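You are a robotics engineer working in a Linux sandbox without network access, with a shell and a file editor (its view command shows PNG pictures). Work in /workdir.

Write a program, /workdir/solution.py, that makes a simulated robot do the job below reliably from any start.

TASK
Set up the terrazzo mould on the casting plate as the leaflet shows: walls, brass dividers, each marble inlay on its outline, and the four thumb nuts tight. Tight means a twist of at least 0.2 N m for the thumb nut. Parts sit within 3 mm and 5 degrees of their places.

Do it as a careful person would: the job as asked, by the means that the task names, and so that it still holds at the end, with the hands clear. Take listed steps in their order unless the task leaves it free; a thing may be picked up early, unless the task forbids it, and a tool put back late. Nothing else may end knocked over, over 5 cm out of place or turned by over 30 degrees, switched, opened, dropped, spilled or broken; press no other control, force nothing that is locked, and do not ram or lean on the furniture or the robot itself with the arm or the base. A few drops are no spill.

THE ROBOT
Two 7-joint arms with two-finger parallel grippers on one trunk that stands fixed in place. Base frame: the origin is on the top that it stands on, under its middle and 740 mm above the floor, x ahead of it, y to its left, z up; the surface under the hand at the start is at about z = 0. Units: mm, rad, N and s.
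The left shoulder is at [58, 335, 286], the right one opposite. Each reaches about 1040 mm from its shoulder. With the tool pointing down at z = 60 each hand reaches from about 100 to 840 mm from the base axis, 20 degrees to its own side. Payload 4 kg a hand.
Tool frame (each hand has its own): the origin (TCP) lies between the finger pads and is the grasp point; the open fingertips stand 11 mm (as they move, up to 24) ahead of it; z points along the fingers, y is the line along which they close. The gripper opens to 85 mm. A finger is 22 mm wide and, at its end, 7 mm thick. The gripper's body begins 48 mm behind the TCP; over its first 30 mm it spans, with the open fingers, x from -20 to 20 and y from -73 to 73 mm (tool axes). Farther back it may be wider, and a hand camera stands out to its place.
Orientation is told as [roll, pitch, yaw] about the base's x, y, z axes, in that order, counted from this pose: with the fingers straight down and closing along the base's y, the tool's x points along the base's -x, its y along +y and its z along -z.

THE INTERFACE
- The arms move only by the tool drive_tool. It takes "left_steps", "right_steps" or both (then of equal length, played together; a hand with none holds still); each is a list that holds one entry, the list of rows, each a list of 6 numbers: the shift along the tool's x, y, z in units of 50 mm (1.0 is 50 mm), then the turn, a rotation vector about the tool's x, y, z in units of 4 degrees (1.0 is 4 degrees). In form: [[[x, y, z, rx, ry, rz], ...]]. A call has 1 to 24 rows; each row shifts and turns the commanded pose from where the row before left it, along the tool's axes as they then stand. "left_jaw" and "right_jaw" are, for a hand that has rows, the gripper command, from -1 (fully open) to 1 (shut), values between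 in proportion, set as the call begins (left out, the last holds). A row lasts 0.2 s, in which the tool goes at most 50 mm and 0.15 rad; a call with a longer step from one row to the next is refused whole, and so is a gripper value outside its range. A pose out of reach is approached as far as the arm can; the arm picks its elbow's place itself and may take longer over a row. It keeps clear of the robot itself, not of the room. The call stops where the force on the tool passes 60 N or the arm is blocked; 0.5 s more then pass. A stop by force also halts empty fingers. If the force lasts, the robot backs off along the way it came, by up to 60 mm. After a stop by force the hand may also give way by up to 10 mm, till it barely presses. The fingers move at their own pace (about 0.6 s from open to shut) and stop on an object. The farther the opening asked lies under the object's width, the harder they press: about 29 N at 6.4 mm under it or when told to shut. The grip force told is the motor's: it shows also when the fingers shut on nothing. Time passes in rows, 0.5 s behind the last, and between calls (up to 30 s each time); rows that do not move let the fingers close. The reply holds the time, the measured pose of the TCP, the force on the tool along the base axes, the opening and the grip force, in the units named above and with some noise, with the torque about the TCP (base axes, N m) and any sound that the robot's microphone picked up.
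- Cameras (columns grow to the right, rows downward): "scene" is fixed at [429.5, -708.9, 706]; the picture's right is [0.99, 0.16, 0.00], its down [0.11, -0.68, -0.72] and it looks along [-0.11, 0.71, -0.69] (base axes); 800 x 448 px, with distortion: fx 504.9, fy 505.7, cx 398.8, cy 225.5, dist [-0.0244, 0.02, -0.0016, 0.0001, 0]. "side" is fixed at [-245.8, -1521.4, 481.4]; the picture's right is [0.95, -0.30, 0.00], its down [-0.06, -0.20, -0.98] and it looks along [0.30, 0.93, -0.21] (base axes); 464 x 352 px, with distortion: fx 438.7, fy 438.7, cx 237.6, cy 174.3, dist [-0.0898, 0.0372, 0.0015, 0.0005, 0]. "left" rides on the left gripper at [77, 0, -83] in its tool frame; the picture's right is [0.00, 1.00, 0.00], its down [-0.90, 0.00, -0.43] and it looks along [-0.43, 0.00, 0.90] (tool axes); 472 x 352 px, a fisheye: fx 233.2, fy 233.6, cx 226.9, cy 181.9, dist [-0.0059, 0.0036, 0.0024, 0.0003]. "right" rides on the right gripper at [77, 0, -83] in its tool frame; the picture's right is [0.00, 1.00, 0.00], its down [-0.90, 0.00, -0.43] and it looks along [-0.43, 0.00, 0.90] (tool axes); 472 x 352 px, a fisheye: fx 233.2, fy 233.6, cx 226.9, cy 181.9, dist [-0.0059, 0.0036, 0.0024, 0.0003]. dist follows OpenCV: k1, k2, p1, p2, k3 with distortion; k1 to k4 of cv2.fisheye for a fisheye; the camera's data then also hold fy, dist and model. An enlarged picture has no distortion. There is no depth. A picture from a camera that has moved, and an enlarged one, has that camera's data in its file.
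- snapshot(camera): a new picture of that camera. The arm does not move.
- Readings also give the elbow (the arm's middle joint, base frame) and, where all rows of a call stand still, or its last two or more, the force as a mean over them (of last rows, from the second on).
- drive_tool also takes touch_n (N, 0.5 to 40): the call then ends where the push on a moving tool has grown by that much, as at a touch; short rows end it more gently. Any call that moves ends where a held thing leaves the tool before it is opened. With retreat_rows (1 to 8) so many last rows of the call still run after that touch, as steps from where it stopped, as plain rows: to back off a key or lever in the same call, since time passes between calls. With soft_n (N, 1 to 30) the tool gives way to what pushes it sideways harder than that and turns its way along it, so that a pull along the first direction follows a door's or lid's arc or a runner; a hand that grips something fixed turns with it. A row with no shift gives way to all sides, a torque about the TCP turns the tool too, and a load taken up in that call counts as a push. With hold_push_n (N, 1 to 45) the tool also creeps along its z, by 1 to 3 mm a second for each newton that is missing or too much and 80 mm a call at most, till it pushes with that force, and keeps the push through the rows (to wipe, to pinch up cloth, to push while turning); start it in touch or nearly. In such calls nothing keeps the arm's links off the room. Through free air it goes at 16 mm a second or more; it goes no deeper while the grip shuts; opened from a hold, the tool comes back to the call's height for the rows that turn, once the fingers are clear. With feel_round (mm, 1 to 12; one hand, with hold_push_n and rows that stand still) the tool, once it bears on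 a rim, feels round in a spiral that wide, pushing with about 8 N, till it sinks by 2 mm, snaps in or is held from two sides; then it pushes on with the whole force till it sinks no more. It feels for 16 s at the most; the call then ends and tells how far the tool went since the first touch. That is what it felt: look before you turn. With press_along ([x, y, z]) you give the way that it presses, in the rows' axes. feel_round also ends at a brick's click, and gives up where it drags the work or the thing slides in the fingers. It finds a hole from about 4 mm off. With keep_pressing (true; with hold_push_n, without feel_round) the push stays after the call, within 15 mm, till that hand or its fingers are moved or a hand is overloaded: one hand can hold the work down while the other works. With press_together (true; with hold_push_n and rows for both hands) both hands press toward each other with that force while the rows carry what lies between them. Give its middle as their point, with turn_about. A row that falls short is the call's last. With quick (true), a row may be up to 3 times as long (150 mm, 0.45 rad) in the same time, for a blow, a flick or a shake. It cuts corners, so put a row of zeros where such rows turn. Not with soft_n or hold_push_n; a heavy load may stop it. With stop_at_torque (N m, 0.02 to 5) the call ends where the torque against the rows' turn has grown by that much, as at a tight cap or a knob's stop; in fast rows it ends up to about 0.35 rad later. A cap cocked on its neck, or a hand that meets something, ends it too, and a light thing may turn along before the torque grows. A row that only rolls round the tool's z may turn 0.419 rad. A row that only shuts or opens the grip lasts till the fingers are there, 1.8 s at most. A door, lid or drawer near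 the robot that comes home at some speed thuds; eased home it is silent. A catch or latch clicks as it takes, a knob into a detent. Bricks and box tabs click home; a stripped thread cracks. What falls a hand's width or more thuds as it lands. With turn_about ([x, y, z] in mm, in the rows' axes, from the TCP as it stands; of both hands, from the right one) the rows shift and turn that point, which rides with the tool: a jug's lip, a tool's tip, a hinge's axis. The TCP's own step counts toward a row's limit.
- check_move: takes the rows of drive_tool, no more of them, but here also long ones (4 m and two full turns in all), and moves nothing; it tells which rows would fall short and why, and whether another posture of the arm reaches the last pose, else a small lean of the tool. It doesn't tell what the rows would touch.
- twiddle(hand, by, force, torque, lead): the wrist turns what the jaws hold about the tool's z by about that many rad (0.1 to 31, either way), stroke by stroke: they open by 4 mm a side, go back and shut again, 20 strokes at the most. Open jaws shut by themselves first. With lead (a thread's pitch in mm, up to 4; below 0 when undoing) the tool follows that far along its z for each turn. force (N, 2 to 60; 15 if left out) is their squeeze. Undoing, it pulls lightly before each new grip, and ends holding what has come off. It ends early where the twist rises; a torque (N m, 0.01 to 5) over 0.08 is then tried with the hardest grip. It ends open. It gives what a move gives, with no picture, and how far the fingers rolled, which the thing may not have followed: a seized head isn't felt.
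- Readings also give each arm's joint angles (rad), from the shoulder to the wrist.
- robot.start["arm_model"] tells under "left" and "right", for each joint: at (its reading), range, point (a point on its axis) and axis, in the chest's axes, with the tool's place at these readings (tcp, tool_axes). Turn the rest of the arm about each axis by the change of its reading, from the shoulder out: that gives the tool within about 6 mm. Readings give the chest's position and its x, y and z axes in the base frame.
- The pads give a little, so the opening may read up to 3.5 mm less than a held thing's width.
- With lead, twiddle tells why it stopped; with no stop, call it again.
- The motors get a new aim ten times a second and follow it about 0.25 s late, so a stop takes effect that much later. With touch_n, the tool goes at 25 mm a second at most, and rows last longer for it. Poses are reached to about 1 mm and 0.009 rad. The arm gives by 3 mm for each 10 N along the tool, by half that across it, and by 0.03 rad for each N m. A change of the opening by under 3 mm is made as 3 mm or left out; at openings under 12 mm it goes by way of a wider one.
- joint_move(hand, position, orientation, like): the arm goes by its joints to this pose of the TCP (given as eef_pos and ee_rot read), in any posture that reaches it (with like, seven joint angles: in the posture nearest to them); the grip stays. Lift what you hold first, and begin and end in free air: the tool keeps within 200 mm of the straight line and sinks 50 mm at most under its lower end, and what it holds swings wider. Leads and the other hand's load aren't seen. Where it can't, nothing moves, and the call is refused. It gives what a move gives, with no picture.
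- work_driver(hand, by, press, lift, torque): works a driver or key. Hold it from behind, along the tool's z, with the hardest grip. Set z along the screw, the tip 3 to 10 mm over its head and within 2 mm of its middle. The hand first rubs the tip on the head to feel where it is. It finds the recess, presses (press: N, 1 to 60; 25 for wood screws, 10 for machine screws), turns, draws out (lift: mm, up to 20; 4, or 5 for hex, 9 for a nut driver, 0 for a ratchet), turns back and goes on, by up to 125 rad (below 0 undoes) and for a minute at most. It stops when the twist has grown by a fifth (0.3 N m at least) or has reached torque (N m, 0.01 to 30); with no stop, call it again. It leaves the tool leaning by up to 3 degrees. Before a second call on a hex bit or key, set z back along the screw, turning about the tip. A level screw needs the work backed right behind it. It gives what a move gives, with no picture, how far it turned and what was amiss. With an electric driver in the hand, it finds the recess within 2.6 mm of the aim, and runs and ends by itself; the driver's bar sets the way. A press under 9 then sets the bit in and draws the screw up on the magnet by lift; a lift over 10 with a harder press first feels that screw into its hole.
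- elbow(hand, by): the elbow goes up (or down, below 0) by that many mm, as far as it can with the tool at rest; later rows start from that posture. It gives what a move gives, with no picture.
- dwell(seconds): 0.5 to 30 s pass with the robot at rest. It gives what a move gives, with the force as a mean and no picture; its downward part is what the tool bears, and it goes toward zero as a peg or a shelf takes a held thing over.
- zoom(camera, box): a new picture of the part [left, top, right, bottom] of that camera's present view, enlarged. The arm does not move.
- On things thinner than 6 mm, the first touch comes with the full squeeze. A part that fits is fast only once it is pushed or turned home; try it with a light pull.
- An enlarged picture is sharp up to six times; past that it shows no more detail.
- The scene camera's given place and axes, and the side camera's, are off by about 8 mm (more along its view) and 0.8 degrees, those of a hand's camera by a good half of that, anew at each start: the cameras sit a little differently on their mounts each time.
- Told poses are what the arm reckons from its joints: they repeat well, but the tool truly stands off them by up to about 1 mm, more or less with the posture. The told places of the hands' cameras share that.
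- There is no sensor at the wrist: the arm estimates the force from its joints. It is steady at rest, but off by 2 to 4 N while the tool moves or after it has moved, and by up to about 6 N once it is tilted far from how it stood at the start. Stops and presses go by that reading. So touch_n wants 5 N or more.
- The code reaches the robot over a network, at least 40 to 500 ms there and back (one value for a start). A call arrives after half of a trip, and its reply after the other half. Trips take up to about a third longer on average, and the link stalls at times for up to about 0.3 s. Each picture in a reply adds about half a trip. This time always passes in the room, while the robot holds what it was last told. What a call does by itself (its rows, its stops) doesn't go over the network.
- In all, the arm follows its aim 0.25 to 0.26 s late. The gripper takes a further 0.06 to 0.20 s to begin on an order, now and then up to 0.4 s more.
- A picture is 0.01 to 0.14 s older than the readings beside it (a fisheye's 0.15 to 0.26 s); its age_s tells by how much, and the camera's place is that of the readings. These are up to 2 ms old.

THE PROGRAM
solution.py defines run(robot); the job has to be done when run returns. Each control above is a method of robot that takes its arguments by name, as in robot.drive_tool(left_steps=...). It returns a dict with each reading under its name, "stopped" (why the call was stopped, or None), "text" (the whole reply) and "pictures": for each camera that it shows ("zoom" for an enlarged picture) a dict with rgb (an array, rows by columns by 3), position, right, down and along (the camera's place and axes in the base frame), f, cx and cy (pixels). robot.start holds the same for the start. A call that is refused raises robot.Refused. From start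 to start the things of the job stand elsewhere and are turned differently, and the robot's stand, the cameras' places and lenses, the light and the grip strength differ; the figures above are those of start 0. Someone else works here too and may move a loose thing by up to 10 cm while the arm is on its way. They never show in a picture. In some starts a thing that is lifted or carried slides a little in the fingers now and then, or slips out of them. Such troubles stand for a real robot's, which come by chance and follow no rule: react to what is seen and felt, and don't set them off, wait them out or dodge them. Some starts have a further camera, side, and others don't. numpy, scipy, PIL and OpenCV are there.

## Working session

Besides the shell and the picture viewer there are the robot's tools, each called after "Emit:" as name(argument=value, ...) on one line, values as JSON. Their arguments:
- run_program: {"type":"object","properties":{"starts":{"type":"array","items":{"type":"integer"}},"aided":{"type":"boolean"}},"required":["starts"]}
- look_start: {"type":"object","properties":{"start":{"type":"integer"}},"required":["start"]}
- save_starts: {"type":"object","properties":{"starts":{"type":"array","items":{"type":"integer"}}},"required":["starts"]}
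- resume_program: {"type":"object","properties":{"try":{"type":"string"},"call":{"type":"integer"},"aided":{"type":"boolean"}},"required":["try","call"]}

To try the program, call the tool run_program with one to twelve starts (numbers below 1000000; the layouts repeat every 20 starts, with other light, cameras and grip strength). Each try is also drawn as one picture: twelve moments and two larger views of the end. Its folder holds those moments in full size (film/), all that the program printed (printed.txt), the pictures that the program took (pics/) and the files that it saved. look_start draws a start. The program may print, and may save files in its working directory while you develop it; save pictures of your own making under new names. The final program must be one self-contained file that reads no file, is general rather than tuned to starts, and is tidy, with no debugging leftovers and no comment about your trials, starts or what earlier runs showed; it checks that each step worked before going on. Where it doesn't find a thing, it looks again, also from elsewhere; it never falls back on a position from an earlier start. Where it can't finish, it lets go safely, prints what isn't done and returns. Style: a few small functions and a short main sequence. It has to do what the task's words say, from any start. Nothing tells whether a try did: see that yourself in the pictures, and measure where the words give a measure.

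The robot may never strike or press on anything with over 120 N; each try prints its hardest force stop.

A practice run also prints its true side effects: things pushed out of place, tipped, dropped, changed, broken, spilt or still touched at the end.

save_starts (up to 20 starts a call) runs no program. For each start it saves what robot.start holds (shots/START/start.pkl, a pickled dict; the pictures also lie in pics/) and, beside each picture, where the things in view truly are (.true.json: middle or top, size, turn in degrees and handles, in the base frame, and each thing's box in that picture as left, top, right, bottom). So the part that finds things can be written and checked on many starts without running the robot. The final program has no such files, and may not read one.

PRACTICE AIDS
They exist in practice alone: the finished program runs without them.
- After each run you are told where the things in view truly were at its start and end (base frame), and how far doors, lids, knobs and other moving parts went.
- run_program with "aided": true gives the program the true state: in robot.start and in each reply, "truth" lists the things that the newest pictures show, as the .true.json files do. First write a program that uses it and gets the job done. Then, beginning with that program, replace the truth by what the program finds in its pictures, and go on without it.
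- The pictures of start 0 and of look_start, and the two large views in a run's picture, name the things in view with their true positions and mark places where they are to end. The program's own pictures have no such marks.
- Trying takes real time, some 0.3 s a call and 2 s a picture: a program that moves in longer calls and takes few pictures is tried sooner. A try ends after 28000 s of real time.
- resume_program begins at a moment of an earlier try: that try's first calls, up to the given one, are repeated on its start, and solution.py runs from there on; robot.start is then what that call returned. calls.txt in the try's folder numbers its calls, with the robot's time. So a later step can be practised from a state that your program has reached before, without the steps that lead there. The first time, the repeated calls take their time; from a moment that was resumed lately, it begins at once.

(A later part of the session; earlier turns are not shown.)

```bash
cd /workdir && cat src/5_arm.py src/6_planning.py src/7_bench.py
```

```text
# ---------------------------------------------------------------- the arms

WRIST = 310.0                    # from the TCP back to the wrist's centre
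HIGH = 320.0                     # a height of the TCP that clears all on the bench
ROW = np.array([50.0] * 3 + [np.radians(4)] * 3)


class Trouble(Exception):
    """A step didn't go as planned; `lost` is a thing that is no longer where it was."""

    def __init__(self, what, lost=None):
        super().__init__(what)
        self.lost = lost


@functools.cache
def hand_points(gap):
    return np.vstack([solid.skin(4 if solid.pose[2, 3] > -20 else 14) for solid in hand_solids(gap)])


def rows_along(poses):
    return [[float(value) for value in between(a, b) / ROW] for a, b in zip(poses, poses[1:])]


def raised(pose, height):
    return frame(z=height) @ pose


class Arm:
    """One arm. Its long moves are planned in polar terms round its own foot."""

    def __init__(self, robot, name, readings):
        self.robot, self.name, self.readings = robot, name, readings
        self.load = None         # the thing that it holds, with its pose in the tool frame
        model = robot.start["arm_model"][name]
        self.shoulder = np.r_[model["point"][0][:2], 0] + robot.start["chest position"]
        self.roll_sense = np.sign(np.dot(model["axis"][6], model["tool_axes"][2]))
        self.side = np.sign(self.shoulder[1])
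        self.column = post(50, 0, 340, *self.shoulder[:2])
        self.lens = robot.start["pictures"][name]
        self.camera = Camera(inverse(self.pose) @ told_pose(self.lens))
        self.rest = frame(270, self.side * 570, HIGH, self.side * PI / 2) @ DOWN

    def reading(self, what):
        return self.readings[f"{self.name}_{what}"]

    @property
    def pose(self):
        pose = frame(*self.reading("eef_pos"))
        pose[:3, :3] = Rotation.from_euler("xyz", self.reading("ee_rot")).as_matrix() * [-1, 1, -1]
        return pose

    @property
    def gap(self):
        return float(np.clip(self.reading("finger_gap"), 0, 85))

    @property
    def held(self):
        return Thing(self.load.kind, self.pose @ self.load.pose)

    def call(self, control, **arguments):
        reply = getattr(self.robot, control)(**arguments)
        self.readings.update(reply)
        if self.load and self.gap < self.load.kind.half[1]:
            lost, self.load = self.held, None
            raise Trouble(f"the {lost.kind.name} slipped out", lost)
        return reply

    def drive(self, poses, **options):
        """Goes through the poses; tells why it was stopped, if it was."""
        rows = rows_along([self.pose, *poses])
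        for first in range(0, len(rows), 24):
            stopped = self.call("drive_tool", **{self.name + "_steps": [rows[first:first + 24]]}, **options)["stopped"]
            if stopped:
                return stopped
        return None

    def line(self, goal, step=30.0, **options):
        start, twist = self.pose, between(self.pose, goal)
        count = int(max(norm(twist[:3]) / step, norm(twist[3:]) / 0.1)) + 1
        return self.drive([start @ motion(twist * share) for share in np.linspace(0, 1, count + 1)[1:]] + [goal], **options)

    def move(self, goal, step=30.0):
        """A straight move that has to get through."""
        stopped = self.line(goal, step)
        if stopped:
            raise Trouble(stopped)

    def settle(self, goal):
        """Works off what is left of the error, down to the smallest step that the arm makes."""
        for _ in range(4):
            error = between(self.pose, goal)
            large = np.abs(error) > [0.5, 0.5, 0.8, 0.007, 0.007, 0.005]
            if not large.any():
                return
            self.move(self.pose @ motion(error * np.where(large, 0.8, 0.2)))

    def holding(self, pose):
        """The tool's pose that brings the load to this pose."""
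        return pose @ inverse(self.load.pose)

    def open_to(self, gap):
        self.drive([self.pose], **{self.name + "_jaw": float(np.clip(1 - gap / 42.5, -1, 1))})

    def polar(self, pose):
        """The wrist's radius and bearing, the TCP's height, and the tool's spin and lean against that bearing."""
        wrist = (apply(pose, [0, 0, -WRIST]) - self.shoulder)[:2]
        bearing = np.arctan2(wrist[1], wrist[0])
        local = frame(yaw=-bearing) @ pose
        lean = unit(np.array([local[1, 2], -local[0, 2], 0])) * np.arccos(np.clip(-local[2, 2], -1, 1))
        return np.r_[norm(wrist), bearing, pose[2, 3], heading(motion(np.r_[0, 0, 0, -lean]) @ local), lean[:2]]

    def unpolar(self, values):
        radius, bearing, height, spin = values[:4]
        pose = frame(yaw=bearing) @ motion(np.r_[0, 0, 0, values[4:], 0]) @ frame(yaw=spin) @ DOWN
        pose[:3, 3] = *(apply(frame(*self.shoulder, bearing), [radius, 0, 0]) + WRIST * pose[:3, 2])[:2], height
        return pose

    def stretch(self, pose):
        return norm(apply(pose, [0, 0, -WRIST]) - self.shoulder)

    def strain(self, pose):
        """How awkward the pose is: 0 at ease, infinite out of reach."""
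        stretch = self.stretch(pose)
        if not 262 < stretch < 715:
            return np.inf
        radius, bearing, _, spin = np.abs(self.polar(pose)[:4])
        if radius < 200 or bearing > 2.6 or spin > 2.75:
            return np.inf
        return max(0, 300 - stretch, stretch - 620) / 40 + max(0, spin - 2.3) * 4 + stretch / 2000

    def route(self, goal, solids, lowest=0.0):
        """The lowest way to the goal on which the hand and its load keep clear of the solids."""
        start, end = self.polar(self.pose), self.polar(goal)
        roll = self.roll_sense * self.reading("joint angles")[6]
        start[3] = wrap(start[3] + roll) - roll
        body = hand_points(self.gap)[::2]
        if self.load:
            skin = apply(self.load.pose, self.load.kind.skin)
            body = np.vstack([body, skin, skin + np.outer(np.abs(skin[:, 0]), [0, 0, 0.07])])
        margin = min(12, *(clearance(apply(pose, body), solids) - 1.5 for pose in (self.pose, goal)))
        low = max(lowest, min(start[2], end[2]))
        for height in np.arange(low, max(low, HIGH) + 40, 25):
            for radius in (None, 400, 265):
                keys = np.array([start, start, start, end, end, end])
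                keys[1:5, 2] = np.maximum(keys[1:5, 2], height)
                keys[2:4, 0] = radius or keys[2:4, 0]
                poses = [pose for a, b in zip(keys, keys[1:]) for pose in self.sweep(a, b)]
                if all(250 < self.stretch(pose) < 728 for pose in poses):
                    if clearance(np.array([apply(pose, body) for pose in poses]), solids) > margin:
                        return poses[1::2] + [goal]
        return None

    def sweep(self, a, b):
        """Poses between two sets of polar values, two to a row, with a pause at the end."""
        change = np.abs(b - a)
        length = norm([change[0], change[1] * max(a[0], b[0]), change[2]]) + norm(change[4:]) * WRIST
        count = np.ceil(max(length / 38, (abs(b[1] + b[3] - a[1] - a[3]) + norm(change[4:])) / 0.13) - 1e-9)
        return [self.unpolar(a + (b - a) * min(1, k / (2 * count))) for k in range(1, 2 * int(count) + 3) if count]

    def reaches(self, poses):
        poses = poses[:-2][::len(poses) // 20 + 1] + poses[-2:]
        reply = self.robot.check_move(**{self.name + "_steps": [rows_along([self.pose, *poses])]})
        return "fall short" not in reply["text"]

    def follow(self, route):
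        stopped = self.drive(route) if route else "no clear way"
        if stopped or norm(between(self.pose, route[-1])[:3]) > 12:
            raise Trouble(stopped or "the arm fell short")

    def travel(self, goal, solids, lowest=0.0):
        self.follow(self.route(goal, solids, lowest))

    def view(self, box):
        """An enlarged picture of a part of the hand camera's view."""
        box = np.clip(box, 0, self.lens["rgb"].shape[1::-1] * 2)
        picture = self.robot.zoom(camera=self.name, box=[int(side) for side in box])["pictures"]["zoom"]
        return View(picture, self.camera, self.pose, self.gap)

    def view_of(self, points):
        local = apply(inverse(self.pose @ self.camera.mount), points)
        angle = np.minimum(np.arctan2(norm(local[:, :2]), local[:, 2]), 0.8)
        pixels = unit(local[:, :2]) * angle[:, None] * self.lens["f"] + (self.lens["cx"], self.lens["cy"])
        pixels = np.clip(pixels, 20, np.array(self.lens["rgb"].shape[1::-1]) - 20)
        return self.view(np.r_[pixels.min(0) - 20, pixels.max(0) + 20])

    def wide_views(self):
        return [self.view(box) for box in ([50, 45, 240, 235], [214, 45, 404, 235])]


# ---------------------------------------------------------------- choosing how to take a thing

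RELAY = 8.0                      # the cost of setting a thing down on the way


@dataclass(eq=False)
class Plan:
    cost: float
    arm: Arm
    thing: Thing                 # turned so that the fingers close along its y
    grip: np.ndarray             # the tool's pose in the thing's frame
    opening: float
    way: np.ndarray              # from the grasp to the place from which the hand looks and comes
    target: np.ndarray = None    # None: the thing has to be set down and taken anew

    @property
    def grasp(self):
        return self.thing.pose @ self.grip

    @property
    def hover(self):
        return frame(*self.way) @ self.grasp


def width_of(kind):
    return 2 * kind.half[1]


def release_gap(kind):
    return max(13.0, width_of(kind) + 3.6)


@functools.cache
def grips_of(kind):
    """The tool's possible poses in the thing's frame, each with its cost, the cheapest first."""
    offsets = {SIDE_WALL: (0, 25, 45, 70), END_WALL: (0, 20, 45), LONG_DIVIDER: (0, 25, 45, 75), SHORT_DIVIDER: (0, 20, 40)}
    offsets = {sign * offset for offset in offsets.get(kind, (0,)) for sign in (1, -1)}
    depths = [(depth, cost) for depth, cost in ((18, 0), (13, 0.3), (9.5, 1), (7, 2), (5.5, 3)) if depth <= kind.height - 6]
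    rolls = (0, 12, -12, 24, -24) if kind in (SIDE_WALL, END_WALL, LONG_DIVIDER) else (0,)
    spins = HALF_TURNS if kind.symmetry == 1 else HALF_TURNS[:1]
    grips = []
    for offset, (depth, cost), pitch, roll, spin in itertools.product(offsets, depths, range(-60, 61, 15), rolls, spins):
        pose = (frame(offset, 0, kind.height - depth + 5) @ spin @ DOWN @ turn(0, np.radians(roll))
                @ turn(1, np.radians(pitch)) @ frame(z=5 - tip_reach(width_of(kind))))
        lean = RELAY + abs(pitch) / 15 + abs(roll) / 2 if pitch or roll else 0
        grips.append((cost + (offset / 30) ** 2 + (offset < 0) + lean, pose))
    return sorted(grips, key=lambda grip: grip[0])


def crowding(room):
    return np.inf if room < 1.0 else 0.7 * max(0, 6 - room)


def best_target(arm, kind, grip, target, solids):
    """The cost and the best of the alike ways round in which the arm can set the thing at the target."""
    hand, options = apply(grip, hand_points(release_gap(kind))), [(np.inf, None)]
    for pose in (target @ spin for spin in kind.turns):
        strain = max(arm.strain(raised(pose @ grip, height)) for height in (0, 60))
        if strain < np.inf:
            options.append((strain + crowding(clearance(apply(pose, hand), solids)), pose))
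    return min(options, key=lambda option: option[0])


def approaches(arm, thing, grip, solids):
    """The ways in which the arm can come at the thing with this grip, each with its cost and opening."""
    kind, grasp = thing.kind, thing.pose @ grip
    upright = grasp[2, 2] < -0.999
    for direction in [np.array([0, 0, 1.0])] + ([] if upright else [-grasp[:3, 2]]):
        way = direction * (50 + 0.6 * kind.half[0])
        strain = max(arm.strain(grasp), arm.strain(frame(*way) @ grasp))
        if strain == np.inf or not upright and clearance(apply(frame(*way / 5) @ thing.pose, kind.skin), solids) < 1:
            continue
        steps = np.outer((0, 0.2, 0.4, 0.7, 1), way)[:, None]
        for spare in (15, 8):
            opening = max(13, width_of(kind) + spare)
            hand = apply(grasp, hand_points(opening))
            if upright or clearance(hand + steps, thing.solids) > 1:
                cost = crowding(clearance(hand, solids))
                if cost < np.inf:
                    yield strain + max(cost, crowding(clearance(hand + steps[1:], solids))) + 0.1 * (15 - spare), opening, way


def plans_for(arms, thing, target, solids, ceiling=np.inf):
    """Plans to take the thing to the target or at least to pick it up, the cheapest first."""
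    kind, waiting = thing.kind, []
    for grip_cost, grip in grips_of(kind):
        waiting.sort(key=lambda plan: plan.cost)
        while waiting and waiting[0].cost <= grip_cost + 1:
            yield waiting.pop(0)
        if grip_cost >= ceiling:
            break
        for arm in arms:
            end_cost, end = best_target(arm, kind, grip, target, solids) if grip[2, 2] < -0.999 else (0, None)
            for turned in (Thing(kind, thing.pose @ spin) for spin in kind.turns):
                waiting += [Plan(grip_cost + cost + (RELAY if end_cost == np.inf else end_cost), arm, turned, grip, opening, way, end)
                            for cost, opening, way in approaches(arm, turned, grip, solids) if cost < np.inf]
    yield from sorted(waiting, key=lambda plan: plan.cost)


def free_spot(arms, arm, kind, grip, target, solids):
    """A place on the bench where this arm can set the thing down and from which it can go to the target."""
    spots = [frame(x, y, 0, yaw) for x, y, yaw in grid(np.arange(160, 600, 40), np.arange(-440, 441, 40), np.arange(12) * PI / 6)]
    spots = [spot for spot in spots if max(arm.strain(raised(spot @ grip, height)) for height in (0, 80)) < 1.5]
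    spots.sort(key=lambda spot: norm((spot - arm.pose)[:2, 3]) + norm((spot - target)[:2, 3]) + 20 * norm(between(arm.pose, spot @ grip)[3:]))
    hand, others = apply(grip, hand_points(release_gap(kind) + 10)), [solid for solid in solids if solid is not TABLE]
    for room in (35, 15):
        for spot in spots:
            if clearance(apply(spot, kind.skin), others) > room and clearance(apply(spot, hand), others) > 10:
                if any(plan.target is not None for plan in itertools.islice(plans_for(arms, Thing(kind, spot), target, solids, RELAY), 1)):
                    return spot
    raise Trouble(f"no room to set down the {kind.name}")


# ---------------------------------------------------------------- keeping track of the bench

class Bench:
    """The arms, and what is known of the things round them."""

    def __init__(self, robot):
        readings = dict(robot.start)
        self.arms = [Arm(robot, name, readings) for name in ("left", "right")]
        self.plate = None
        self.furniture, self.loose, self.placed = [], [], []

    def solids(self, but=None):
        things = [thing for thing in self.furniture + self.loose + self.placed if thing is not but]
        return [TABLE, *TRUNK, *(arm.column for arm in self.arms), *solids_of(things)]

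    def missing(self, kind):
        return kind.count - sum(thing.kind is kind for thing in self.loose + self.placed)

    def on_plate(self, thing):
        return clearance(apply(thing.pose, thing.kind.skin) * [1, 1, 0], Thing(PLATE, self.plate).solids) < 0.5

    def park(self, arm):
        if norm(between(arm.pose, arm.rest)[:3]) > 15:
            arm.travel(arm.rest, self.solids(), lowest=150 if self.furniture else HIGH)

    def make_way_for(self, arm):
        for other in self.arms:
            if other is not arm:
                self.park(other)

    def visit(self, arm, pose):
        self.make_way_for(arm)
        arm.travel(pose, self.solids(), lowest=0 if self.furniture else HIGH)

    def take_stock(self, views):
        for kind in PARTS:
            if self.missing(kind) > 0:
                self.loose += find(views, kind, self.missing(kind), self.solids())

    def review(self, views):
        """Corrects the loose things that these views show, and forgets those that are gone."""
        for thing in list(self.loose):
            solids = self.solids(but=thing)
            if np.any([view.sees(apply(thing.pose, thing.kind.top), solids) for view in views], 0).mean() > 0.55:
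                seen = examine(views, thing.kind, thing.pose, [8, 8, 0, 0, 0, 8 / thing.kind.half[0]], solids)
                thing.pose, thing.score = seen.pose, seen.score
                if seen.score < SURE * 0.8:
                    self.loose.remove(thing)

    def mould(self):
        """The plate with its walls and dividers, as one thing to look for."""
        parts = [Thing(thing.kind, inverse(self.plate) @ thing.pose) for thing in self.placed]
        edges = [moved_edges(part.pose, part.kind.edges) for part in parts if part.kind.symmetry in (1, 2)]
        return Kind("mould", "white", PLATE.outline, 0, 2, 1, np.vstack([PLATE.edges, *edges]), core=solids_of(parts))

    def sight_plate(self, views, solids=()):
        """The plate's pose as these views have it."""
        seen = fit(views, self.mould(), self.plate, [3, 3, 0, 0, 0, 0.012], solids)
        if seen.score < 0.3:
            raise Trouble("the plate isn't seen")
        return seen.pose


def station(arm, x, y, spin=None, height=HIGH):
    return frame(x, arm.side * y, height, arm.side * (PI / 2 if spin is None else spin)) @ DOWN


def look_round(bench):
    """Looks the bench over, learns the cameras on the plate's outlines and notes where things stand."""
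    views = []
    for arm in bench.arms:
        for x, y in ((380, 480), (340, 240), (400, 0)):
            bench.visit(arm, station(arm, x, y))
            views += arm.wide_views()
    guess = find_plate(views)
    if guess is None:
        raise Trouble("the casting plate isn't found")
    poses = [learn_camera(bench, arm, guess) for arm in bench.arms[::-1]]
    bench.plate = poses[0] @ motion(between(*poses) / 2)
    bench.furniture = [Thing(PLATE, bench.plate)]
    bench.furniture += find_furniture(views, bench.plate, bench.solids())
    bench.take_stock(views)


def learn_camera(bench, arm, plate):
    bearing, views = arm.polar(plate @ DOWN)[1], []
    marks = apply(plate, grid([-110, 110], [-50, 50], [0]))
    for spin, height, ahead in ((2.3, 200, -60), (1.5, 120, -20), (0.8, 200, 20), (-0.8, 200, 20), (-1.5, 120, -20), (-2.3, 200, -60)):
        pose = frame(*plate[:2, 3], height, bearing + spin) @ frame(ahead) @ DOWN
        pose = arm.unpolar(np.minimum(arm.polar(pose), [620, *[np.inf] * 5]))
        bench.make_way_for(arm)
        arm.travel(pose, bench.solids(), lowest=0 if views else HIGH)
        arm.move(pose)
        views.append(arm.view_of(marks))
    pose = calibrate(arm.camera, views, plate)
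    if pose is None:
        raise Trouble("the plate's outlines aren't seen")
    return pose


def look_for(bench, kind, near=None):
    """Looks from one place after another, first from over `near`, till a missing thing of the kind is found."""
    stops = [(arm, station(arm, x, y, spin)) for spin in (0.3, -1.2) for arm in bench.arms
             for x, y in ((330, 110), (560, 330), (330, 560), (480, 60))]
    if near is not None:
        above = [(arm, frame(*near[:2], 220, spin) @ frame(x) @ DOWN) for x in (0, 80, 160) for arm in bench.arms
                 for spin in np.arange(8) * PI / 4]
        above = [(arm, pose) for arm, pose in above if arm.strain(pose) < 2 and clearance(apply(pose, hand_points(85)), bench.solids()) > 20]
        above.sort(key=lambda stop: norm(stop[1][:2, 3] - near[:2]) + norm(between(stop[0].pose, stop[1]) * [1, 1, 1, 0, 0, 30]) / 3)
        stops = above[:1] + above[4:5] + stops
    wanted = bench.missing(kind)
    for arm, pose in stops:
        if arm.strain(pose) < np.inf and arm.route(pose, bench.solids()):
            bench.visit(arm, pose)
            arm.open_to(85)
            views = arm.wide_views()
            bench.take_stock(views)
            if bench.missing(kind) < wanted:
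                return
    raise Trouble(f"a {kind.name} isn't found")
```

```bash
cd /workdir && cat src/8_job.py dev_tail.py
```

```text
# ---------------------------------------------------------------- taking and setting

TOUCH = 7.0                      # N; the least push that the arm tells from its own noise


def surroundings(thing, margin):
    half = thing.kind.half
    return apply(thing.pose, grid(*np.outer(half + (margin, margin, 0), (-1, 1))) + (0, 0, half[2]))


def choose(bench, things, target):
    """The best plan for any of the things that an arm has a clear way to."""
    plans = [(plan, thing) for thing in things
             for plan in itertools.islice(plans_for(bench.arms, thing, target, bench.solids(but=thing)), 24)]
    plans.sort(key=lambda pair: pair[0].cost + min(0.8, norm(between(pair[0].arm.pose, pair[0].hover) / [400, 400, 400, 3, 3, 3])))
    for plan, thing in plans:
        bench.make_way_for(plan.arm)
        route = plan.arm.route(plan.hover, bench.solids())
        if route and plan.arm.reaches(route + [plan.grasp]):
            return plan, thing, route
    raise Trouble(f"no way to take a {things[0].kind.name}")


def approach(bench, kind, target):
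    """Brings a hand over a loose thing of the kind and has a close look at it."""
    if not any(thing.kind is kind for thing in bench.loose):
        look_for(bench, kind)
    things = [thing for thing in bench.loose if thing.kind is kind]
    things, looked = [thing for thing in things if bench.on_plate(thing)] or things, None
    for _ in range(3):
        plan, thing, route = choose(bench, things, target)
        if looked is plan.arm and norm(between(plan.arm.pose, plan.hover) / [20, 20, 20, 0.3, 0.3, 0.6]) < 1:
            break
        plan.arm.open_to(max(plan.opening, 50))
        plan.arm.follow(route)
        plan.arm.move(plan.hover)
        bench.review([plan.arm.view_of(surroundings(thing, 22))])
        if thing not in bench.loose:
            raise Trouble(f"the {kind.name} isn't where it was", thing)
        things, looked = [thing], plan.arm
    return plan, thing


def last_look(bench, plan, thing, slack):
    """The planned thing as the hand sees it from close by."""
    views = [plan.arm.view_of(surroundings(plan.thing, 8))]
    seen = fit(views, thing.kind.gripped, plan.thing.pose, slack, bench.solids(but=thing))
    if seen.score < 0.38:
        bench.loose.remove(thing)
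        raise Trouble(f"the {thing.kind.name} isn't where it was", thing)
    return Thing(thing.kind, seen.pose)


def pick(bench, plan, thing):
    arm, kind = plan.arm, thing.kind
    arm.open_to(plan.opening)
    back = frame(*plan.way * (38 + thing.pose[2, 3] - apply(plan.grasp, [0, 0, tip_reach(plan.opening)])[2]) / plan.way[2])
    arm.move(back @ plan.grasp)
    plan.thing = last_look(bench, plan, thing, [2.5, 2.5, 0, 0, 0, 0.01 + 0.7 / kind.half[0]])
    arm.settle(back @ plan.grasp)
    if arm.line(plan.grasp, step=3, touch_n=TOUCH) and norm(between(arm.pose, plan.grasp)[:3]) > 2:
        raise Trouble(f"the fingers met something on the way to the {kind.name}")
    arm.settle(plan.grasp)
    arm.open_to(0)
    try:
        if not max(1, width_of(kind) - 4.5) < arm.gap < width_of(kind) + 2:
            raise Trouble(f"the fingers missed the {kind.name}")
        centred = arm.pose @ inverse(plan.grip)
        plan.thing.pose = centred @ motion(between(centred, plan.thing.pose) * [1, 0, 1, 0, 1, 0])
        seen = last_look(bench, plan, thing, [1.5, 1.5, 0, 0, 0, 0.015])
    except Trouble:
        arm.open_to(plan.opening)
        raise
    bench.loose.remove(thing)
    arm.load = Thing(kind, inverse(arm.pose) @ seen.pose)
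    arm.move(back @ arm.pose, step=8)


def sight(bench, arm, target):
    """Notes how the load lies in the hand; gives the pose of its target as the same picture has it."""
    kind, pose, solids = arm.load.kind, arm.held.pose, bench.solids()
    views = [arm.view_of(np.vstack([apply(pose, kind.top * [1.25, 1, 1]), apply(target, grid([-45, 45], [-45, 45], [0]))]))]
    still = fit(views, kind.gripped, pose, [0.05, 1, 0, 0, 0, 0.012], solids)
    slid = fit(views, kind.gripped, pose, [1.5, 1.5, 8, 0, 0.13, 0.015], solids)
    thing = slid if slid.score > still.score + 0.12 else still
    if thing.score < 0.33:
        raise Trouble(f"the {kind.name} isn't seen in the hand")
    arm.load.pose = inverse(arm.pose) @ thing.pose
    return bench.sight_plate(views, thing.solids) @ inverse(bench.plate) @ target


def entry_height(kind):
    """How far over its place a thing first meets the mould."""
    return {SIDE_WALL: STUD, NUT: STUD - SIDE_WALL.height}.get(kind, SIDE_WALL.height)


def height_over(arm, target):
    """How far the higher end of the load is over its place."""
    return apply(inverse(target) @ arm.held.pose, np.outer((-1, 1), [arm.load.kind.half[0], 0, 0]))[:, 2].max()


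def set_in(bench, arm, target):
    """Aims the load by sight and lowers it till it rests in its place, or a nut on its thread."""
    kind, entry = arm.load.kind, entry_height(arm.load.kind)
    for nudge in ((0, 0), (0, 0), (1.2, 0), (-1.2, 0), (0, 1), (0, -1)):
        arm.move(arm.holding(raised(target, entry + 21)), step=10)
        seen = sight(bench, arm, target)
        arm.move(arm.holding(raised(seen, entry + 4)))
        seen = sight(bench, arm, target) @ frame(*nudge)
        arm.settle(arm.holding(raised(seen, entry + 4)))
        blocked = arm.line(arm.holding(raised(seen, entry - 9)), step=1.5, touch_n=TOUCH)
        if not blocked and kind is not NUT:
            arm.settle(arm.holding(raised(seen, entry - 9)))
            arm.line(arm.holding(raised(seen, -5)), step=2, touch_n=TOUCH)
        sight(bench, arm, target)
        if height_over(arm, seen) < (entry - 3 if kind is NUT else 2):
            return
        arm.move(raised(arm.pose, entry + 8 - height_over(arm, seen)), step=4)
    raise Trouble(f"the {kind.name} doesn't go in")


def tighten(arm):
    nut, arm.load = arm.held, None
    for _ in range(6):
        stopped = arm.call("twiddle", hand=arm.name, by=31, force=15, torque=0.35, lead=1.25)["stopped"]
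        if stopped:
            break
    if "torque" not in (stopped or ""):
        raise Trouble("the thumb nut doesn't get tight", nut)


def let_go(arm, gap):
    arm.load = None
    arm.open_to(max(gap, arm.gap))
    start = arm.pose
    arm.drive([raised(start, height) for height in (3, 6, 10, 15, 20, 30, 45, 55, 55)])


def set_down(bench, arm, target):
    """Stands the load on a free spot, from which it can be taken to the target."""
    kind = arm.load.kind
    spot = free_spot(bench.arms, arm, kind, inverse(arm.load.pose), target, bench.solids())
    end = arm.holding(spot)
    arm.travel(raised(end, 40), bench.solids())
    arm.move(raised(end, 20))
    arm.line(raised(end, -8), step=2, touch_n=TOUCH)
    bench.loose.append(Thing(kind, spot))
    let_go(arm, release_gap(kind) + 10)


def inspect(bench, arm, kind, target):
    """Enters the thing as placed if it is seen in its place, else as loose."""
    views = [arm.view_of(surroundings(Thing(kind, target), 35))]
    place = bench.sight_plate(views, Thing(kind, target).solids) @ inverse(bench.plate) @ target
    seen = fit(views, kind.gripped, place, [5, 5, 0, 0, 0, 0.01 + 2 / kind.half[0]], bench.solids())
    if seen.score < 0.35:
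        raise Trouble(f"the {kind.name} isn't seen in its place", Thing(kind, target))
    error = between(place, seen.pose)
    if norm(error[:2]) > 2.1 or abs(error[5]) > np.radians(3.5):
        bench.loose.append(Thing(kind, target @ motion(error)))
        raise Trouble(f"the {kind.name} is off its place")
    bench.placed.append(Thing(kind, target))


def recover(bench, lost, target):
    """Frees the hands after a trouble, and finds what was lost."""
    for arm in bench.arms:
        if arm.pose[2, 3] < 110:
            arm.line(raised(arm.pose, 115 - arm.pose[2, 3]), step=6)
        if arm.load:
            set_down(bench, arm, target)
    if lost:
        look_for(bench, lost.kind, lost.pose[:3, 3])


def put(bench, kind, place):
    """Gets a thing of the kind to its place, whatever it takes on the way."""
    target, trouble = bench.plate @ place, None
    for _ in range(10):
        try:
            if trouble:
                recover(bench, trouble.lost, target)
                trouble = None
            plan, thing = approach(bench, kind, target)
            arm = plan.arm
            pick(bench, plan, thing)
            if plan.target is None:
                set_down(bench, arm, target)
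                continue
            arm.travel(arm.holding(raised(plan.target, entry_height(kind) + 21)), bench.solids())
            set_in(bench, arm, plan.target)
            if kind is NUT:
                tighten(arm)
            let_go(arm, release_gap(kind))
            return inspect(bench, arm, kind, plan.target)
        except Trouble as caught:
            trouble = caught
    raise trouble or Trouble(f"the {kind.name} can't be brought to its place")


def run(robot):
    bench = Bench(robot)
    look_round(bench)
    for step in STEPS:
        for kind, place in step:
            put(bench, kind, place)
    for arm in bench.arms:
        bench.park(arm)


# ======== dev only
import sys as _sys, time as _time, pickle as _pickle, traceback as _tb
np.set_printoptions(precision=2, suppress=True, linewidth=200)
_S = {'n': 0, 'pic': 0, 'bench': None, 'views': []}
def _pp(T): return np.r_[T[:3, 3], np.degrees(Rotation.from_matrix(T[:3, :3]).as_euler('xyz'))].round(1).tolist()
def _tw(a, b): t = between(a, b); return np.r_[t[:3], np.degrees(t[3:])].round(1).tolist()
def _log(*a): print(*a, file=_S['log'], flush=True)
class _Robot:
    def __init__(s, r): s.r = r; s.start = r.start; s.Refused = r.Refused
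    def __getattr__(s, name):
        def f(**k):
            r = getattr(s.r, name)(**k); _S['n'] += 1
            hand = k.get('hand') or k.get('camera') or [x.split('_')[0] for x in k if x.endswith('_steps')][0]
            o = {a: (round(b, 2) if isinstance(b, float) else b) for a, b in k.items() if not a.endswith('_steps') and a not in ('hand', 'camera')}
            if name == 'check_move':
                if 'fall short' in r['text']: _log('     #%d check' % _S['n'], r['text'][:300])
            elif name == 'zoom': _S['pic'] += 1; _S['truth'] = r.get('truth')
            else:
                rows = k.get(hand + '_steps', [[]])[0]
                _log('     #%d %s %s%d' % (_S['n'], hand[0], '' if name == 'drive_tool' else name, len(rows)), o or '', 't%.0f' % r['time'], r[hand + '_eef_pos'], 'F', r[hand + '_contact_force'], 'g', r[hand + '_finger_gap'], ('T', r[hand + '_torque'], r['text'].split('time')[0][:300]) if name == 'twiddle' else '',
                     ('STOP ' + str(r['stopped']).replace('the force on the tool changed by as much as was asked', 'touch').split('; the commanded pose')[0][8:]) if r['stopped'] else '', {a: b for a, b in r.items() if not a.startswith(('left_', 'right_', 'chest')) and 'joints allow' not in a and 'stopped in' not in a and a not in ('text', 'stopped', 'time', 'pictures', 'truth')} or '')
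            return r
        return f
def _wrap(name, before=None, after=None, owner=None):
    f = getattr(owner, name) if owner else globals()[name]
    def g(*a, **k):
        if before: before(*a, **k)
        r = f(*a, **k)
        if after: after(r, *a, **k)
        return r
    setattr(owner, name, g) if owner else globals().__setitem__(name, g)
def _show(p):
    g = p.grip; tip = apply(g, [0, 0, tip_reach(width_of(p.thing.kind))])
    return '%s c%.1f off%.0f d%.0f p%.0f r%.0f o%.0f %s' % (p.arm.name, p.cost, tip[0], p.thing.kind.height - tip[2], np.degrees(np.arcsin(g[2, 0])), np.degrees(np.arcsin(g[2, 1])), p.opening, 'RELAY' if p.target is None else '')
def _saw(v, arm, box):
    v.number = _S['n']
    with open('views.pkl', 'ab') as f:
        _pickle.dump(dict(n=_S['n'], jpg=cv2.imencode('.png', v.raw)[1], f=v.focal, c=v.centre, truth=_S.get('truth'), hand=arm.name, tcp=arm.pose, gap=arm.gap), f)
_vi = View.__init__
def _vinit(s, picture, *a): _vi(s, picture, *a); s.raw = picture['rgb']
View.__init__ = _vinit
def _true(t):
    tr = _S.get('truth') or []
    tr = tr.get('things', []) if isinstance(tr, dict) else tr
    c = apply(t.pose, [0, 0, t.kind.half[2]]); near = [x for x in tr if 'centre' in x and x['name'].split()[0] in t.kind.name]
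    if not near: return ''
    x = min(near, key=lambda x: norm(c - x['centre'])); d = (x['centre'] - c) @ t.pose[:3, :3]
    return 'TRUE %s yaw %.0f tilt %s' % (d.round(1).tolist(), wrap(x.get('yaw', 0) - np.degrees(heading(t.pose)), 360 / (t.kind.symmetry or 360)), x.get('tilt'))
def _fitted(t, views, kind, guess, slack, solids=()):
    if _S['bench'].furniture and len(views) <= 3 and not _S.get('quiet'):
        _log('    fit', [v.number for v in views], kind.name, '%.2f' % t.score, _pp(t.pose), 'd', _tw(guess, t.pose), _true(t))
        with open('fits.pkl', 'ab') as f: _pickle.dump(dict(views=[v.number for v in views], kind=kind.name, guess=guess, slack=slack, pose=t.pose, score=t.score, solids=[(s.pose, s.half, s.corner) for s in solids]), f)
def _state(b): return dict(n=_S['n'], plate=b.plate, cams={a.name: (a.camera.mount, a.camera.balance) for a in b.arms}, **{k: [(t.kind.name, t.pose) for t in getattr(b, k)] for k in ('furniture', 'loose', 'placed')})
def _dump(b):
    with open('states.pkl', 'ab') as f: _pickle.dump(_state(b), f)
def _restore(b, st):
    K = {k.name: k for k in PARTS + [PLATE, RACK, JAR, LEAFLET, BACK]}; b.plate = st['plate']; _S['n'] = st['n']
    for a in b.arms: a.camera.mount, a.camera.balance = st['cams'][a.name]
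    for k in ('furniture', 'loose', 'placed'): setattr(b, k, [Thing(K[n], p) for n, p in st[k]])
_wrap('__init__', after=lambda r, b, robot: _S.update(bench=b), owner=Bench)
_wrap('view', after=_saw, owner=Arm)
_wrap('fit', after=_fitted)
_wrap('find', lambda *a: _S.update(quiet=True), lambda r, v, kind, n, s: (_S.update(quiet=False), _log('  find', kind.name, n, [(round(float(t.score), 2), _pp(t.pose)[:3] + _pp(t.pose)[5:]) for t in r])))
def _looking(b, kind, near=None):
    _log(' LOOK_FOR', kind.name, near); _dump(b); _S['looks'] = _S.get('looks', 0) + 1
    if _S.get('failed'): raise KeyboardInterrupt
def _lookfail(f):
    def g(*a):
        try: return f(*a)
        except Trouble: _S['failed'] = True; _log('TRUTH', [(x['name'], x['centre'], x['tilt']) for x in _S.get('truth') or [] if x['tilt'] > 3]); raise
    return g
look_for = _lookfail(look_for)
_wrap('look_for', _looking)
_ti = Trouble.__init__
def _tinit(s, what, lost=None): _ti(s, what, lost); _log('  !!', what, 'call', _S['n'])
Trouble.__init__ = _tinit
_wrap('choose', after=lambda r, *a: _log('  plan', _show(r[0]), _pp(r[1].pose)))
_wrap('put', lambda b, kind, place, *a: (_dump(b), _log('PUT', kind.name, _pp(place), 'call', _S['n'], 'real %.0f' % (_time.time() - _S['t0']))))
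for _n in ('pick', 'set_in', 'set_down', 'approach', 'tighten', 'inspect', 'recover'): _wrap(_n, lambda *a, _n=_n, **k: _log('  ' + _n))
_wrap('settle', after=lambda r, arm, goal: _log('    settled', _tw(arm.pose, goal)), owner=Arm)
_run = run
def run(robot):
    _S['log'] = open('log.txt', 'w'); _S['t0'] = _time.time()
    try: globals().get('_main', _run)(_Robot(robot))
    except (Trouble, KeyboardInterrupt) as t: _log('GAVE UP', t)
    except Exception: _log(_tb.format_exc()); print(_tb.format_exc()[-120:])
    _dump(_S['bench']); _log('END real %.0f cpu %.0f calls %d pics %d' % (_time.time() - _S['t0'], _time.process_time(), _S['n'], _S['pic']))
```

```bash
cd /workdir; cat off.py rep.sh ctx.sh ov.py; ls runs | tail -40; ./rep.sh 013
```

```text
import glob,pickle,time,json,sys
exec(''.join(open(f).read() for f in sorted(glob.glob('/workdir/src/[1-9]_*.py'))))
from u import grid as mosaic
np.set_printoptions(precision=3,suppress=True,linewidth=170)
def draw(view,things,solids=(),scale=1):
    im=np.clip(view.rgb,0,255).astype(np.uint8)[...,::-1].copy()
    if scale!=1: im=cv2.resize(im,None,fx=scale,fy=scale,interpolation=cv2.INTER_CUBIC)
    for t in things:
        tr=traces_of([view],t.kind,t.pose,solids)
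        if not tr: continue
        tr=tr[0]
        w,c=tr.peaks(); s=(c*(abs(w)<1.2)).max(1)
        for p,k in zip((tr.pixels+.5)*scale-.5,s): cv2.circle(im,tuple(np.round(p).astype(int)),0 if scale<1.5 else 1,(0,255,0) if k>.5 else (255,0,255),-1)
    return im
def views_of(pics,cams): return [View(p,cams[p['hand']],p['tcp'],85) for p in pics]
MOUNT=frame(77,0,-83); MOUNT[:3,:3]=np.array([[0,1,0],[-np.cos(.4446),0,-np.sin(.4446)],[-np.sin(.4446),0,np.cos(.4446)]]).T
def pp(T): return np.r_[T[:3,3],np.degrees(Rotation.from_matrix(T[:3,:3]).as_euler('xyz'))]
def load(i):
    f=sorted(glob.glob('/workdir/runs/009_*/D.pkl'))[i]; d=pickle.load(open(f,'rb')); c,P=pickle.load(open('/workdir/cal.pkl','rb'))[i]
    cams={h:Camera(MOUNT@c[h][0],c[h][1]) for h in c}
    return d,cams,views_of(d['survey'],cams),P
def rect(v,pose,xs,ys,s,step=10):
    us=np.arange(*xs,1/s); vs=np.arange(ys[1],ys[0],-1/s)
    X=apply(pose,np.stack(np.broadcast_arrays(us[None],vs[:,None],0),-1))
    im=np.clip(v.sample(v.pixels(X)),0,255).astype(np.uint8)[...,::-1].copy()
    for x in range(int(np.ceil(xs[0]/step))*step,int(xs[1]),step):
        c=int(round((x-xs[0])*s))
        if x%(2*step)==0: cv2.putText(im,str(x),(c-8,12),0,.35,(255,0,0))
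        for y in range(int(np.ceil(ys[0]/step))*step,int(ys[1]),step):
            r=int(round((ys[1]-y)*s)); cv2.circle(im,(c,r),1,(255,0,0),-1)
            if y%(2*step)==0: cv2.putText(im,str(y),(1,r+4),0,.35,(255,0,0))
    return im
class FakeRobot:
    def __init__(s,i=0): s.start=pickle.load(open(f'/workdir/shots/{i}/start.pkl','rb'))
def fake_arms(i=0):
    r=FakeRobot(i); R=dict(r.start); return [Arm(r,n,R) for n in ('left','right')]
def show(p):
    g=p.grip; pitch=np.degrees(np.arcsin(g[2,0])); roll=np.degrees(np.arcsin(g[2,1])); tip=apply(g,[0,0,tip_reach(width_of(p.thing.kind))])
    return '%s c%.1f off%.0f d%.0f p%.0f r%.0f o%.0f %s'%(p.arm.name[0],p.cost,tip[0],p.thing.kind.height-tip[2],pitch,roll,p.opening-width_of(p.thing.kind),'RELAY' if p.target is None else '')
def stream(fn):
    out=[]
    with open(fn,'rb') as f:
        while True:
            try: out.append(pickle.load(f))
            except EOFError: return out
KINDS={k.name:k for k in PARTS+[PLATE,RACK,JAR,LEAFLET,BACK]}
class Run:
    def __init__(s,tag):
        s.dir=glob.glob('/workdir/runs/'+tag.replace('_','_start'))[0]; s.raw={v['n']:v for v in stream(s.dir+'/views.pkl')}; s.states=stream(s.dir+'/states.pkl')
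        try: s.fits=stream(s.dir+'/fits.pkl')
        except FileNotFoundError: s.fits=[]
        s.cams={h:Camera(*c) for h,c in s.states[-1]['cams'].items()}
        for h,(m,_) in pickle.load(open('/workdir/recal.pkl','rb')).get(tag,{}).items(): s.cams[h].mount=m
    def view(s,n):
        r=s.raw[n]
        v=View(dict(rgb=cv2.imdecode(r['jpg'],1),f=r['f'],cx=r['c'][0],cy=r['c'][1]),s.cams[r['hand']],r['tcp'],r['gap']); v.truth=r.get('truth')
        v.tcp,v.n,v.gap,v.arm=r['tcp'],n,r['gap'],r['hand']; return v
    def bench(s,n):
        st=[x for x in s.states if x['n']<=n][-1]; b=Bench(FakeRobot()); b.plate=st['plate']
        for a in b.arms: a.camera=s.cams[a.name]
        for k in ('furniture','loose','placed'): setattr(b,k,[Thing(KINDS[n],p) for n,p in st[k]])
        return b
    def overlay(s,n,scale=1):
        v=s.view(n); F=[f for f in s.fits if n in f['views']]; im=None
        base=np.clip(v.rgb,0,255).astype(np.uint8)[...,::-1]; im=cv2.resize(base,None,fx=scale,fy=scale,interpolation=cv2.INTER_CUBIC)
        for f in F:
            if any(g['kind']==f['kind'] and g['score']>f['score'] and norm(g['pose'][:3,3]-f['pose'][:3,3])<10 for g in F): continue
            k=KINDS.get(f['kind']) or s.bench(n).mould()
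            if k in PARTS and f['slack'][2]>0: k=k.gripped
            for tr in traces_of([v],k,f['pose'],[Solid(*x) for x in f['solids']]):
                w,c=tr.peaks(); q=(c*(abs(w)<1.2)).max(1)
                for p,g in zip((tr.pixels+.5)*scale-.5,q): cv2.circle(im,tuple(np.round(p).astype(int)),0 if scale<1.5 else 1,(0,255,0) if g>.5 else (255,0,255),-1)
        cv2.putText(im,str(n),(4,16),0,.6,(0,0,255),2); return im
#!/bin/bash
# troubles per try
for d in runs/$1_start*; do echo "== ${d#runs/} $(grep -c ^PUT $d/log.txt) puts, $(grep -c set_down $d/log.txt) setdowns; $(tail -1 $d/log.txt)"; grep -E '^  !!|LOOK_FOR|GAVE|TRUTH|Error' $d/log.txt | cut -c1-150 | sed 's/^ *//' | tr '\n' ';' | cut -c1-${2:-700}; echo; done
#!/bin/bash
# ctx.sh TAG pattern before after [nth]
f=runs/${1/_/_start}/log.txt; n=$(grep -n -E "$2" $f | sed -n "${5:-1}p" | cut -d: -f1); sed -n "$((n-$3)),$((n+$4))p" $f | sed -E "s/\{'stopped.*//; s/the held thing left the tool/LEFT/; s/-0\.0/0/g; s/\.0([], ])/\1/g; s/, / /g; s/^ +/ /" | cut -c1-${W:-170}
from off import *
import os
if os.path.exists('v/a.png'): os.remove('v/a.png')
r=Run(sys.argv[1]); ns=[min(r.raw,key=lambda k:abs(k-int(n))) for n in sys.argv[2:]]; c=min(len(ns),2 if len(ns)<=4 else 3 if len(ns)<=6 else 4)
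cv2.imwrite('v/a.png',mosaic([r.overlay(n,{1:1.8,2:1.5,3:1.1,4:.85}[c]) for n in ns],c))
002_start0
003_start0
004_start0
005_start0
006_start0
007_start0
008_start0
009_start21
009_start22
009_start27
009_start30
009_start35
009_start36
010_start0
010_start2
011_start0
011_start2
012_start0
012_start1
012_start2
012_start3
012_start4
012_start5
012_start6
012_start7
012_start8
012_start9
013_start10
013_start11
013_start12
013_start13
013_start14
013_start15
013_start16
013_start17
013_start18
013_start19
013_start2
013_start7
== 013_start10 20 puts, 1 setdowns; END real 2929 cpu 148 calls 749 pics 182
!! the fingers met something on the way to the end wall call 157;LOOK_FOR end wall None;!! the end wall isn't where it was call 216;LOOK_FOR end wall [ 99.22 111.91  -0.  ];!! the black hexagon inlay isn't where it was call 400;LOOK_FOR black hexagon inlay [ 223.19 -107.32    0.  ];

== 013_start11 20 puts, 4 setdowns; END real 2920 cpu 133 calls 860 pics 204
!! the black hexagon inlay isn't where it was call 335;LOOK_FOR black hexagon inlay [ 230.15 -249.11   -0.  ];!! the red square inlay is off its place call 564;!! the thumb nut slipped out call 825;LOOK_FOR thumb nut [597.67 215.98  31.  ];

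== 013_start12 20 puts, 2 setdowns; END real 2655 cpu 96 calls 775 pics 197

== 013_start13 20 puts, 2 setdowns; END real 2857 cpu 102 calls 903 pics 214
!! the end wall doesn't go in call 194;!! the end wall is off its place call 259;!! the fingers missed the red square inlay call 595;!! the fingers missed the red square inlay call 616;

== 013_start14 20 puts, 6 setdowns; END real 2949 cpu 131 calls 864 pics 207
LOOK_FOR end wall None;!! the end wall isn't where it was call 183;LOOK_FOR end wall [180.22 150.69   0.  ];!! the green round inlay slipped out call 617;LOOK_FOR green round inlay [ 200.49 -199.39   40.62];

== 013_start15 18 puts, 1 setdowns; END real 2276 cpu 126 calls 830 pics 215
!! the short divider slipped out call 295;LOOK_FOR short divider [ 421.65 -347.1    29.26];!! the green round inlay slipped out call 568;LOOK_FOR green round inlay [ 159.93 -101.77   54.2 ];!! the arm fell short call 664;!! the thumb nut slipped out call 689;LOOK_FOR thumb nut [-24.35 229.63 306.6 ];!! the thumb nut slipped out call 706;LOOK_FOR thumb nut [ 99.14 177.67  31.2 ];!! the thumb nut isn't where it was call 729;LOOK_FOR thumb nut [ 90.32 195.61   0.  ];!! the thumb nut isn't where it was call 743;LOOK_FOR thumb nut [ 90.57 195.15   0.  ];!! the thumb nut isn't where it was call 765;LOOK_FOR thumb nut [ 90.54 195.42   0.  ];!! the thumb nut isn't where it was call 779;LOOK_FOR thum

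== 013_start16 10 puts, 0 setdowns; END real 1551 cpu 121 calls 705 pics 203
!! the side wall isn't where it was call 109;LOOK_FOR side wall [165.49 299.56   0.  ];!! the end wall isn't where it was call 187;LOOK_FOR end wall [288.1  353.93  -0.  ];!! the end wall isn't where it was call 196;LOOK_FOR end wall [288.   353.75  -0.  ];!! the end wall isn't where it was call 205;LOOK_FOR end wall [287.9  353.64  -0.  ];!! the end wall isn't where it was call 214;LOOK_FOR end wall [288.15 353.9   -0.  ];!! the end wall isn't where it was call 223;LOOK_FOR end wall [287.79 353.69  -0.  ];!! the end wall isn't where it was call 232;LOOK_FOR end wall [288.14 353.85  -0.  ];!! the end wall isn't where it was call 241;LOOK_FOR end wall [288.36 353.88  -0.  ];!! the end wall is

== 013_start17 20 puts, 0 setdowns; END real 2643 cpu 93 calls 710 pics 186
!! the green round inlay isn't where it was call 521;LOOK_FOR green round inlay [271.29 -52.42  -0.  ];!! the green round inlay isn't where it was call 540;LOOK_FOR green round inlay [271.5  -52.96  -0.  ];

== 013_start18 12 puts, 0 setdowns; END real 1623 cpu 86 calls 702 pics 119
!! the short divider slipped out call 325;LOOK_FOR short divider [ 384.94 -420.04   38.46];!! the black hexagon inlay isn't where it was call 401;LOOK_FOR black hexagon inlay [175.41  95.01   0.  ];!! no way to take a blue round inlay call 486;!! no way to take a blue round inlay call 510;!! no way to take a blue round inlay call 534;!! no way to take a blue round inlay call 558;!! no way to take a blue round inlay call 582;!! no way to take a blue round inlay call 606;!! no way to take a blue round inlay call 630;!! no way to take a blue round inlay call 654;!! no way to take a blue round inlay call 678;!! no way to take a blue round inlay call 702;GAVE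 UP no way to take a blue round inlay;

== 013_start19 20 puts, 2 setdowns; END real 2729 cpu 102 calls 793 pics 186
!! the side wall isn't where it was call 72;LOOK_FOR side wall [357.32 248.24   0.  ];

== 013_start2 20 puts, 3 setdowns; END real 2932 cpu 97 calls 812 pics 194

== 013_start7 20 puts, 4 setdowns; END real 2781 cpu 103 calls 816 pics 200
!! the thumb nut isn't where it was call 639;LOOK_FOR thumb nut [201.35  16.5   -0.  ];!! the thumb nut isn't where it was call 649;LOOK_FOR thumb nut [201.37  16.51  -0.  ];!! the thumb nut isn't where it was call 659;LOOK_FOR thumb nut [201.52  16.82  -0.  ];
```

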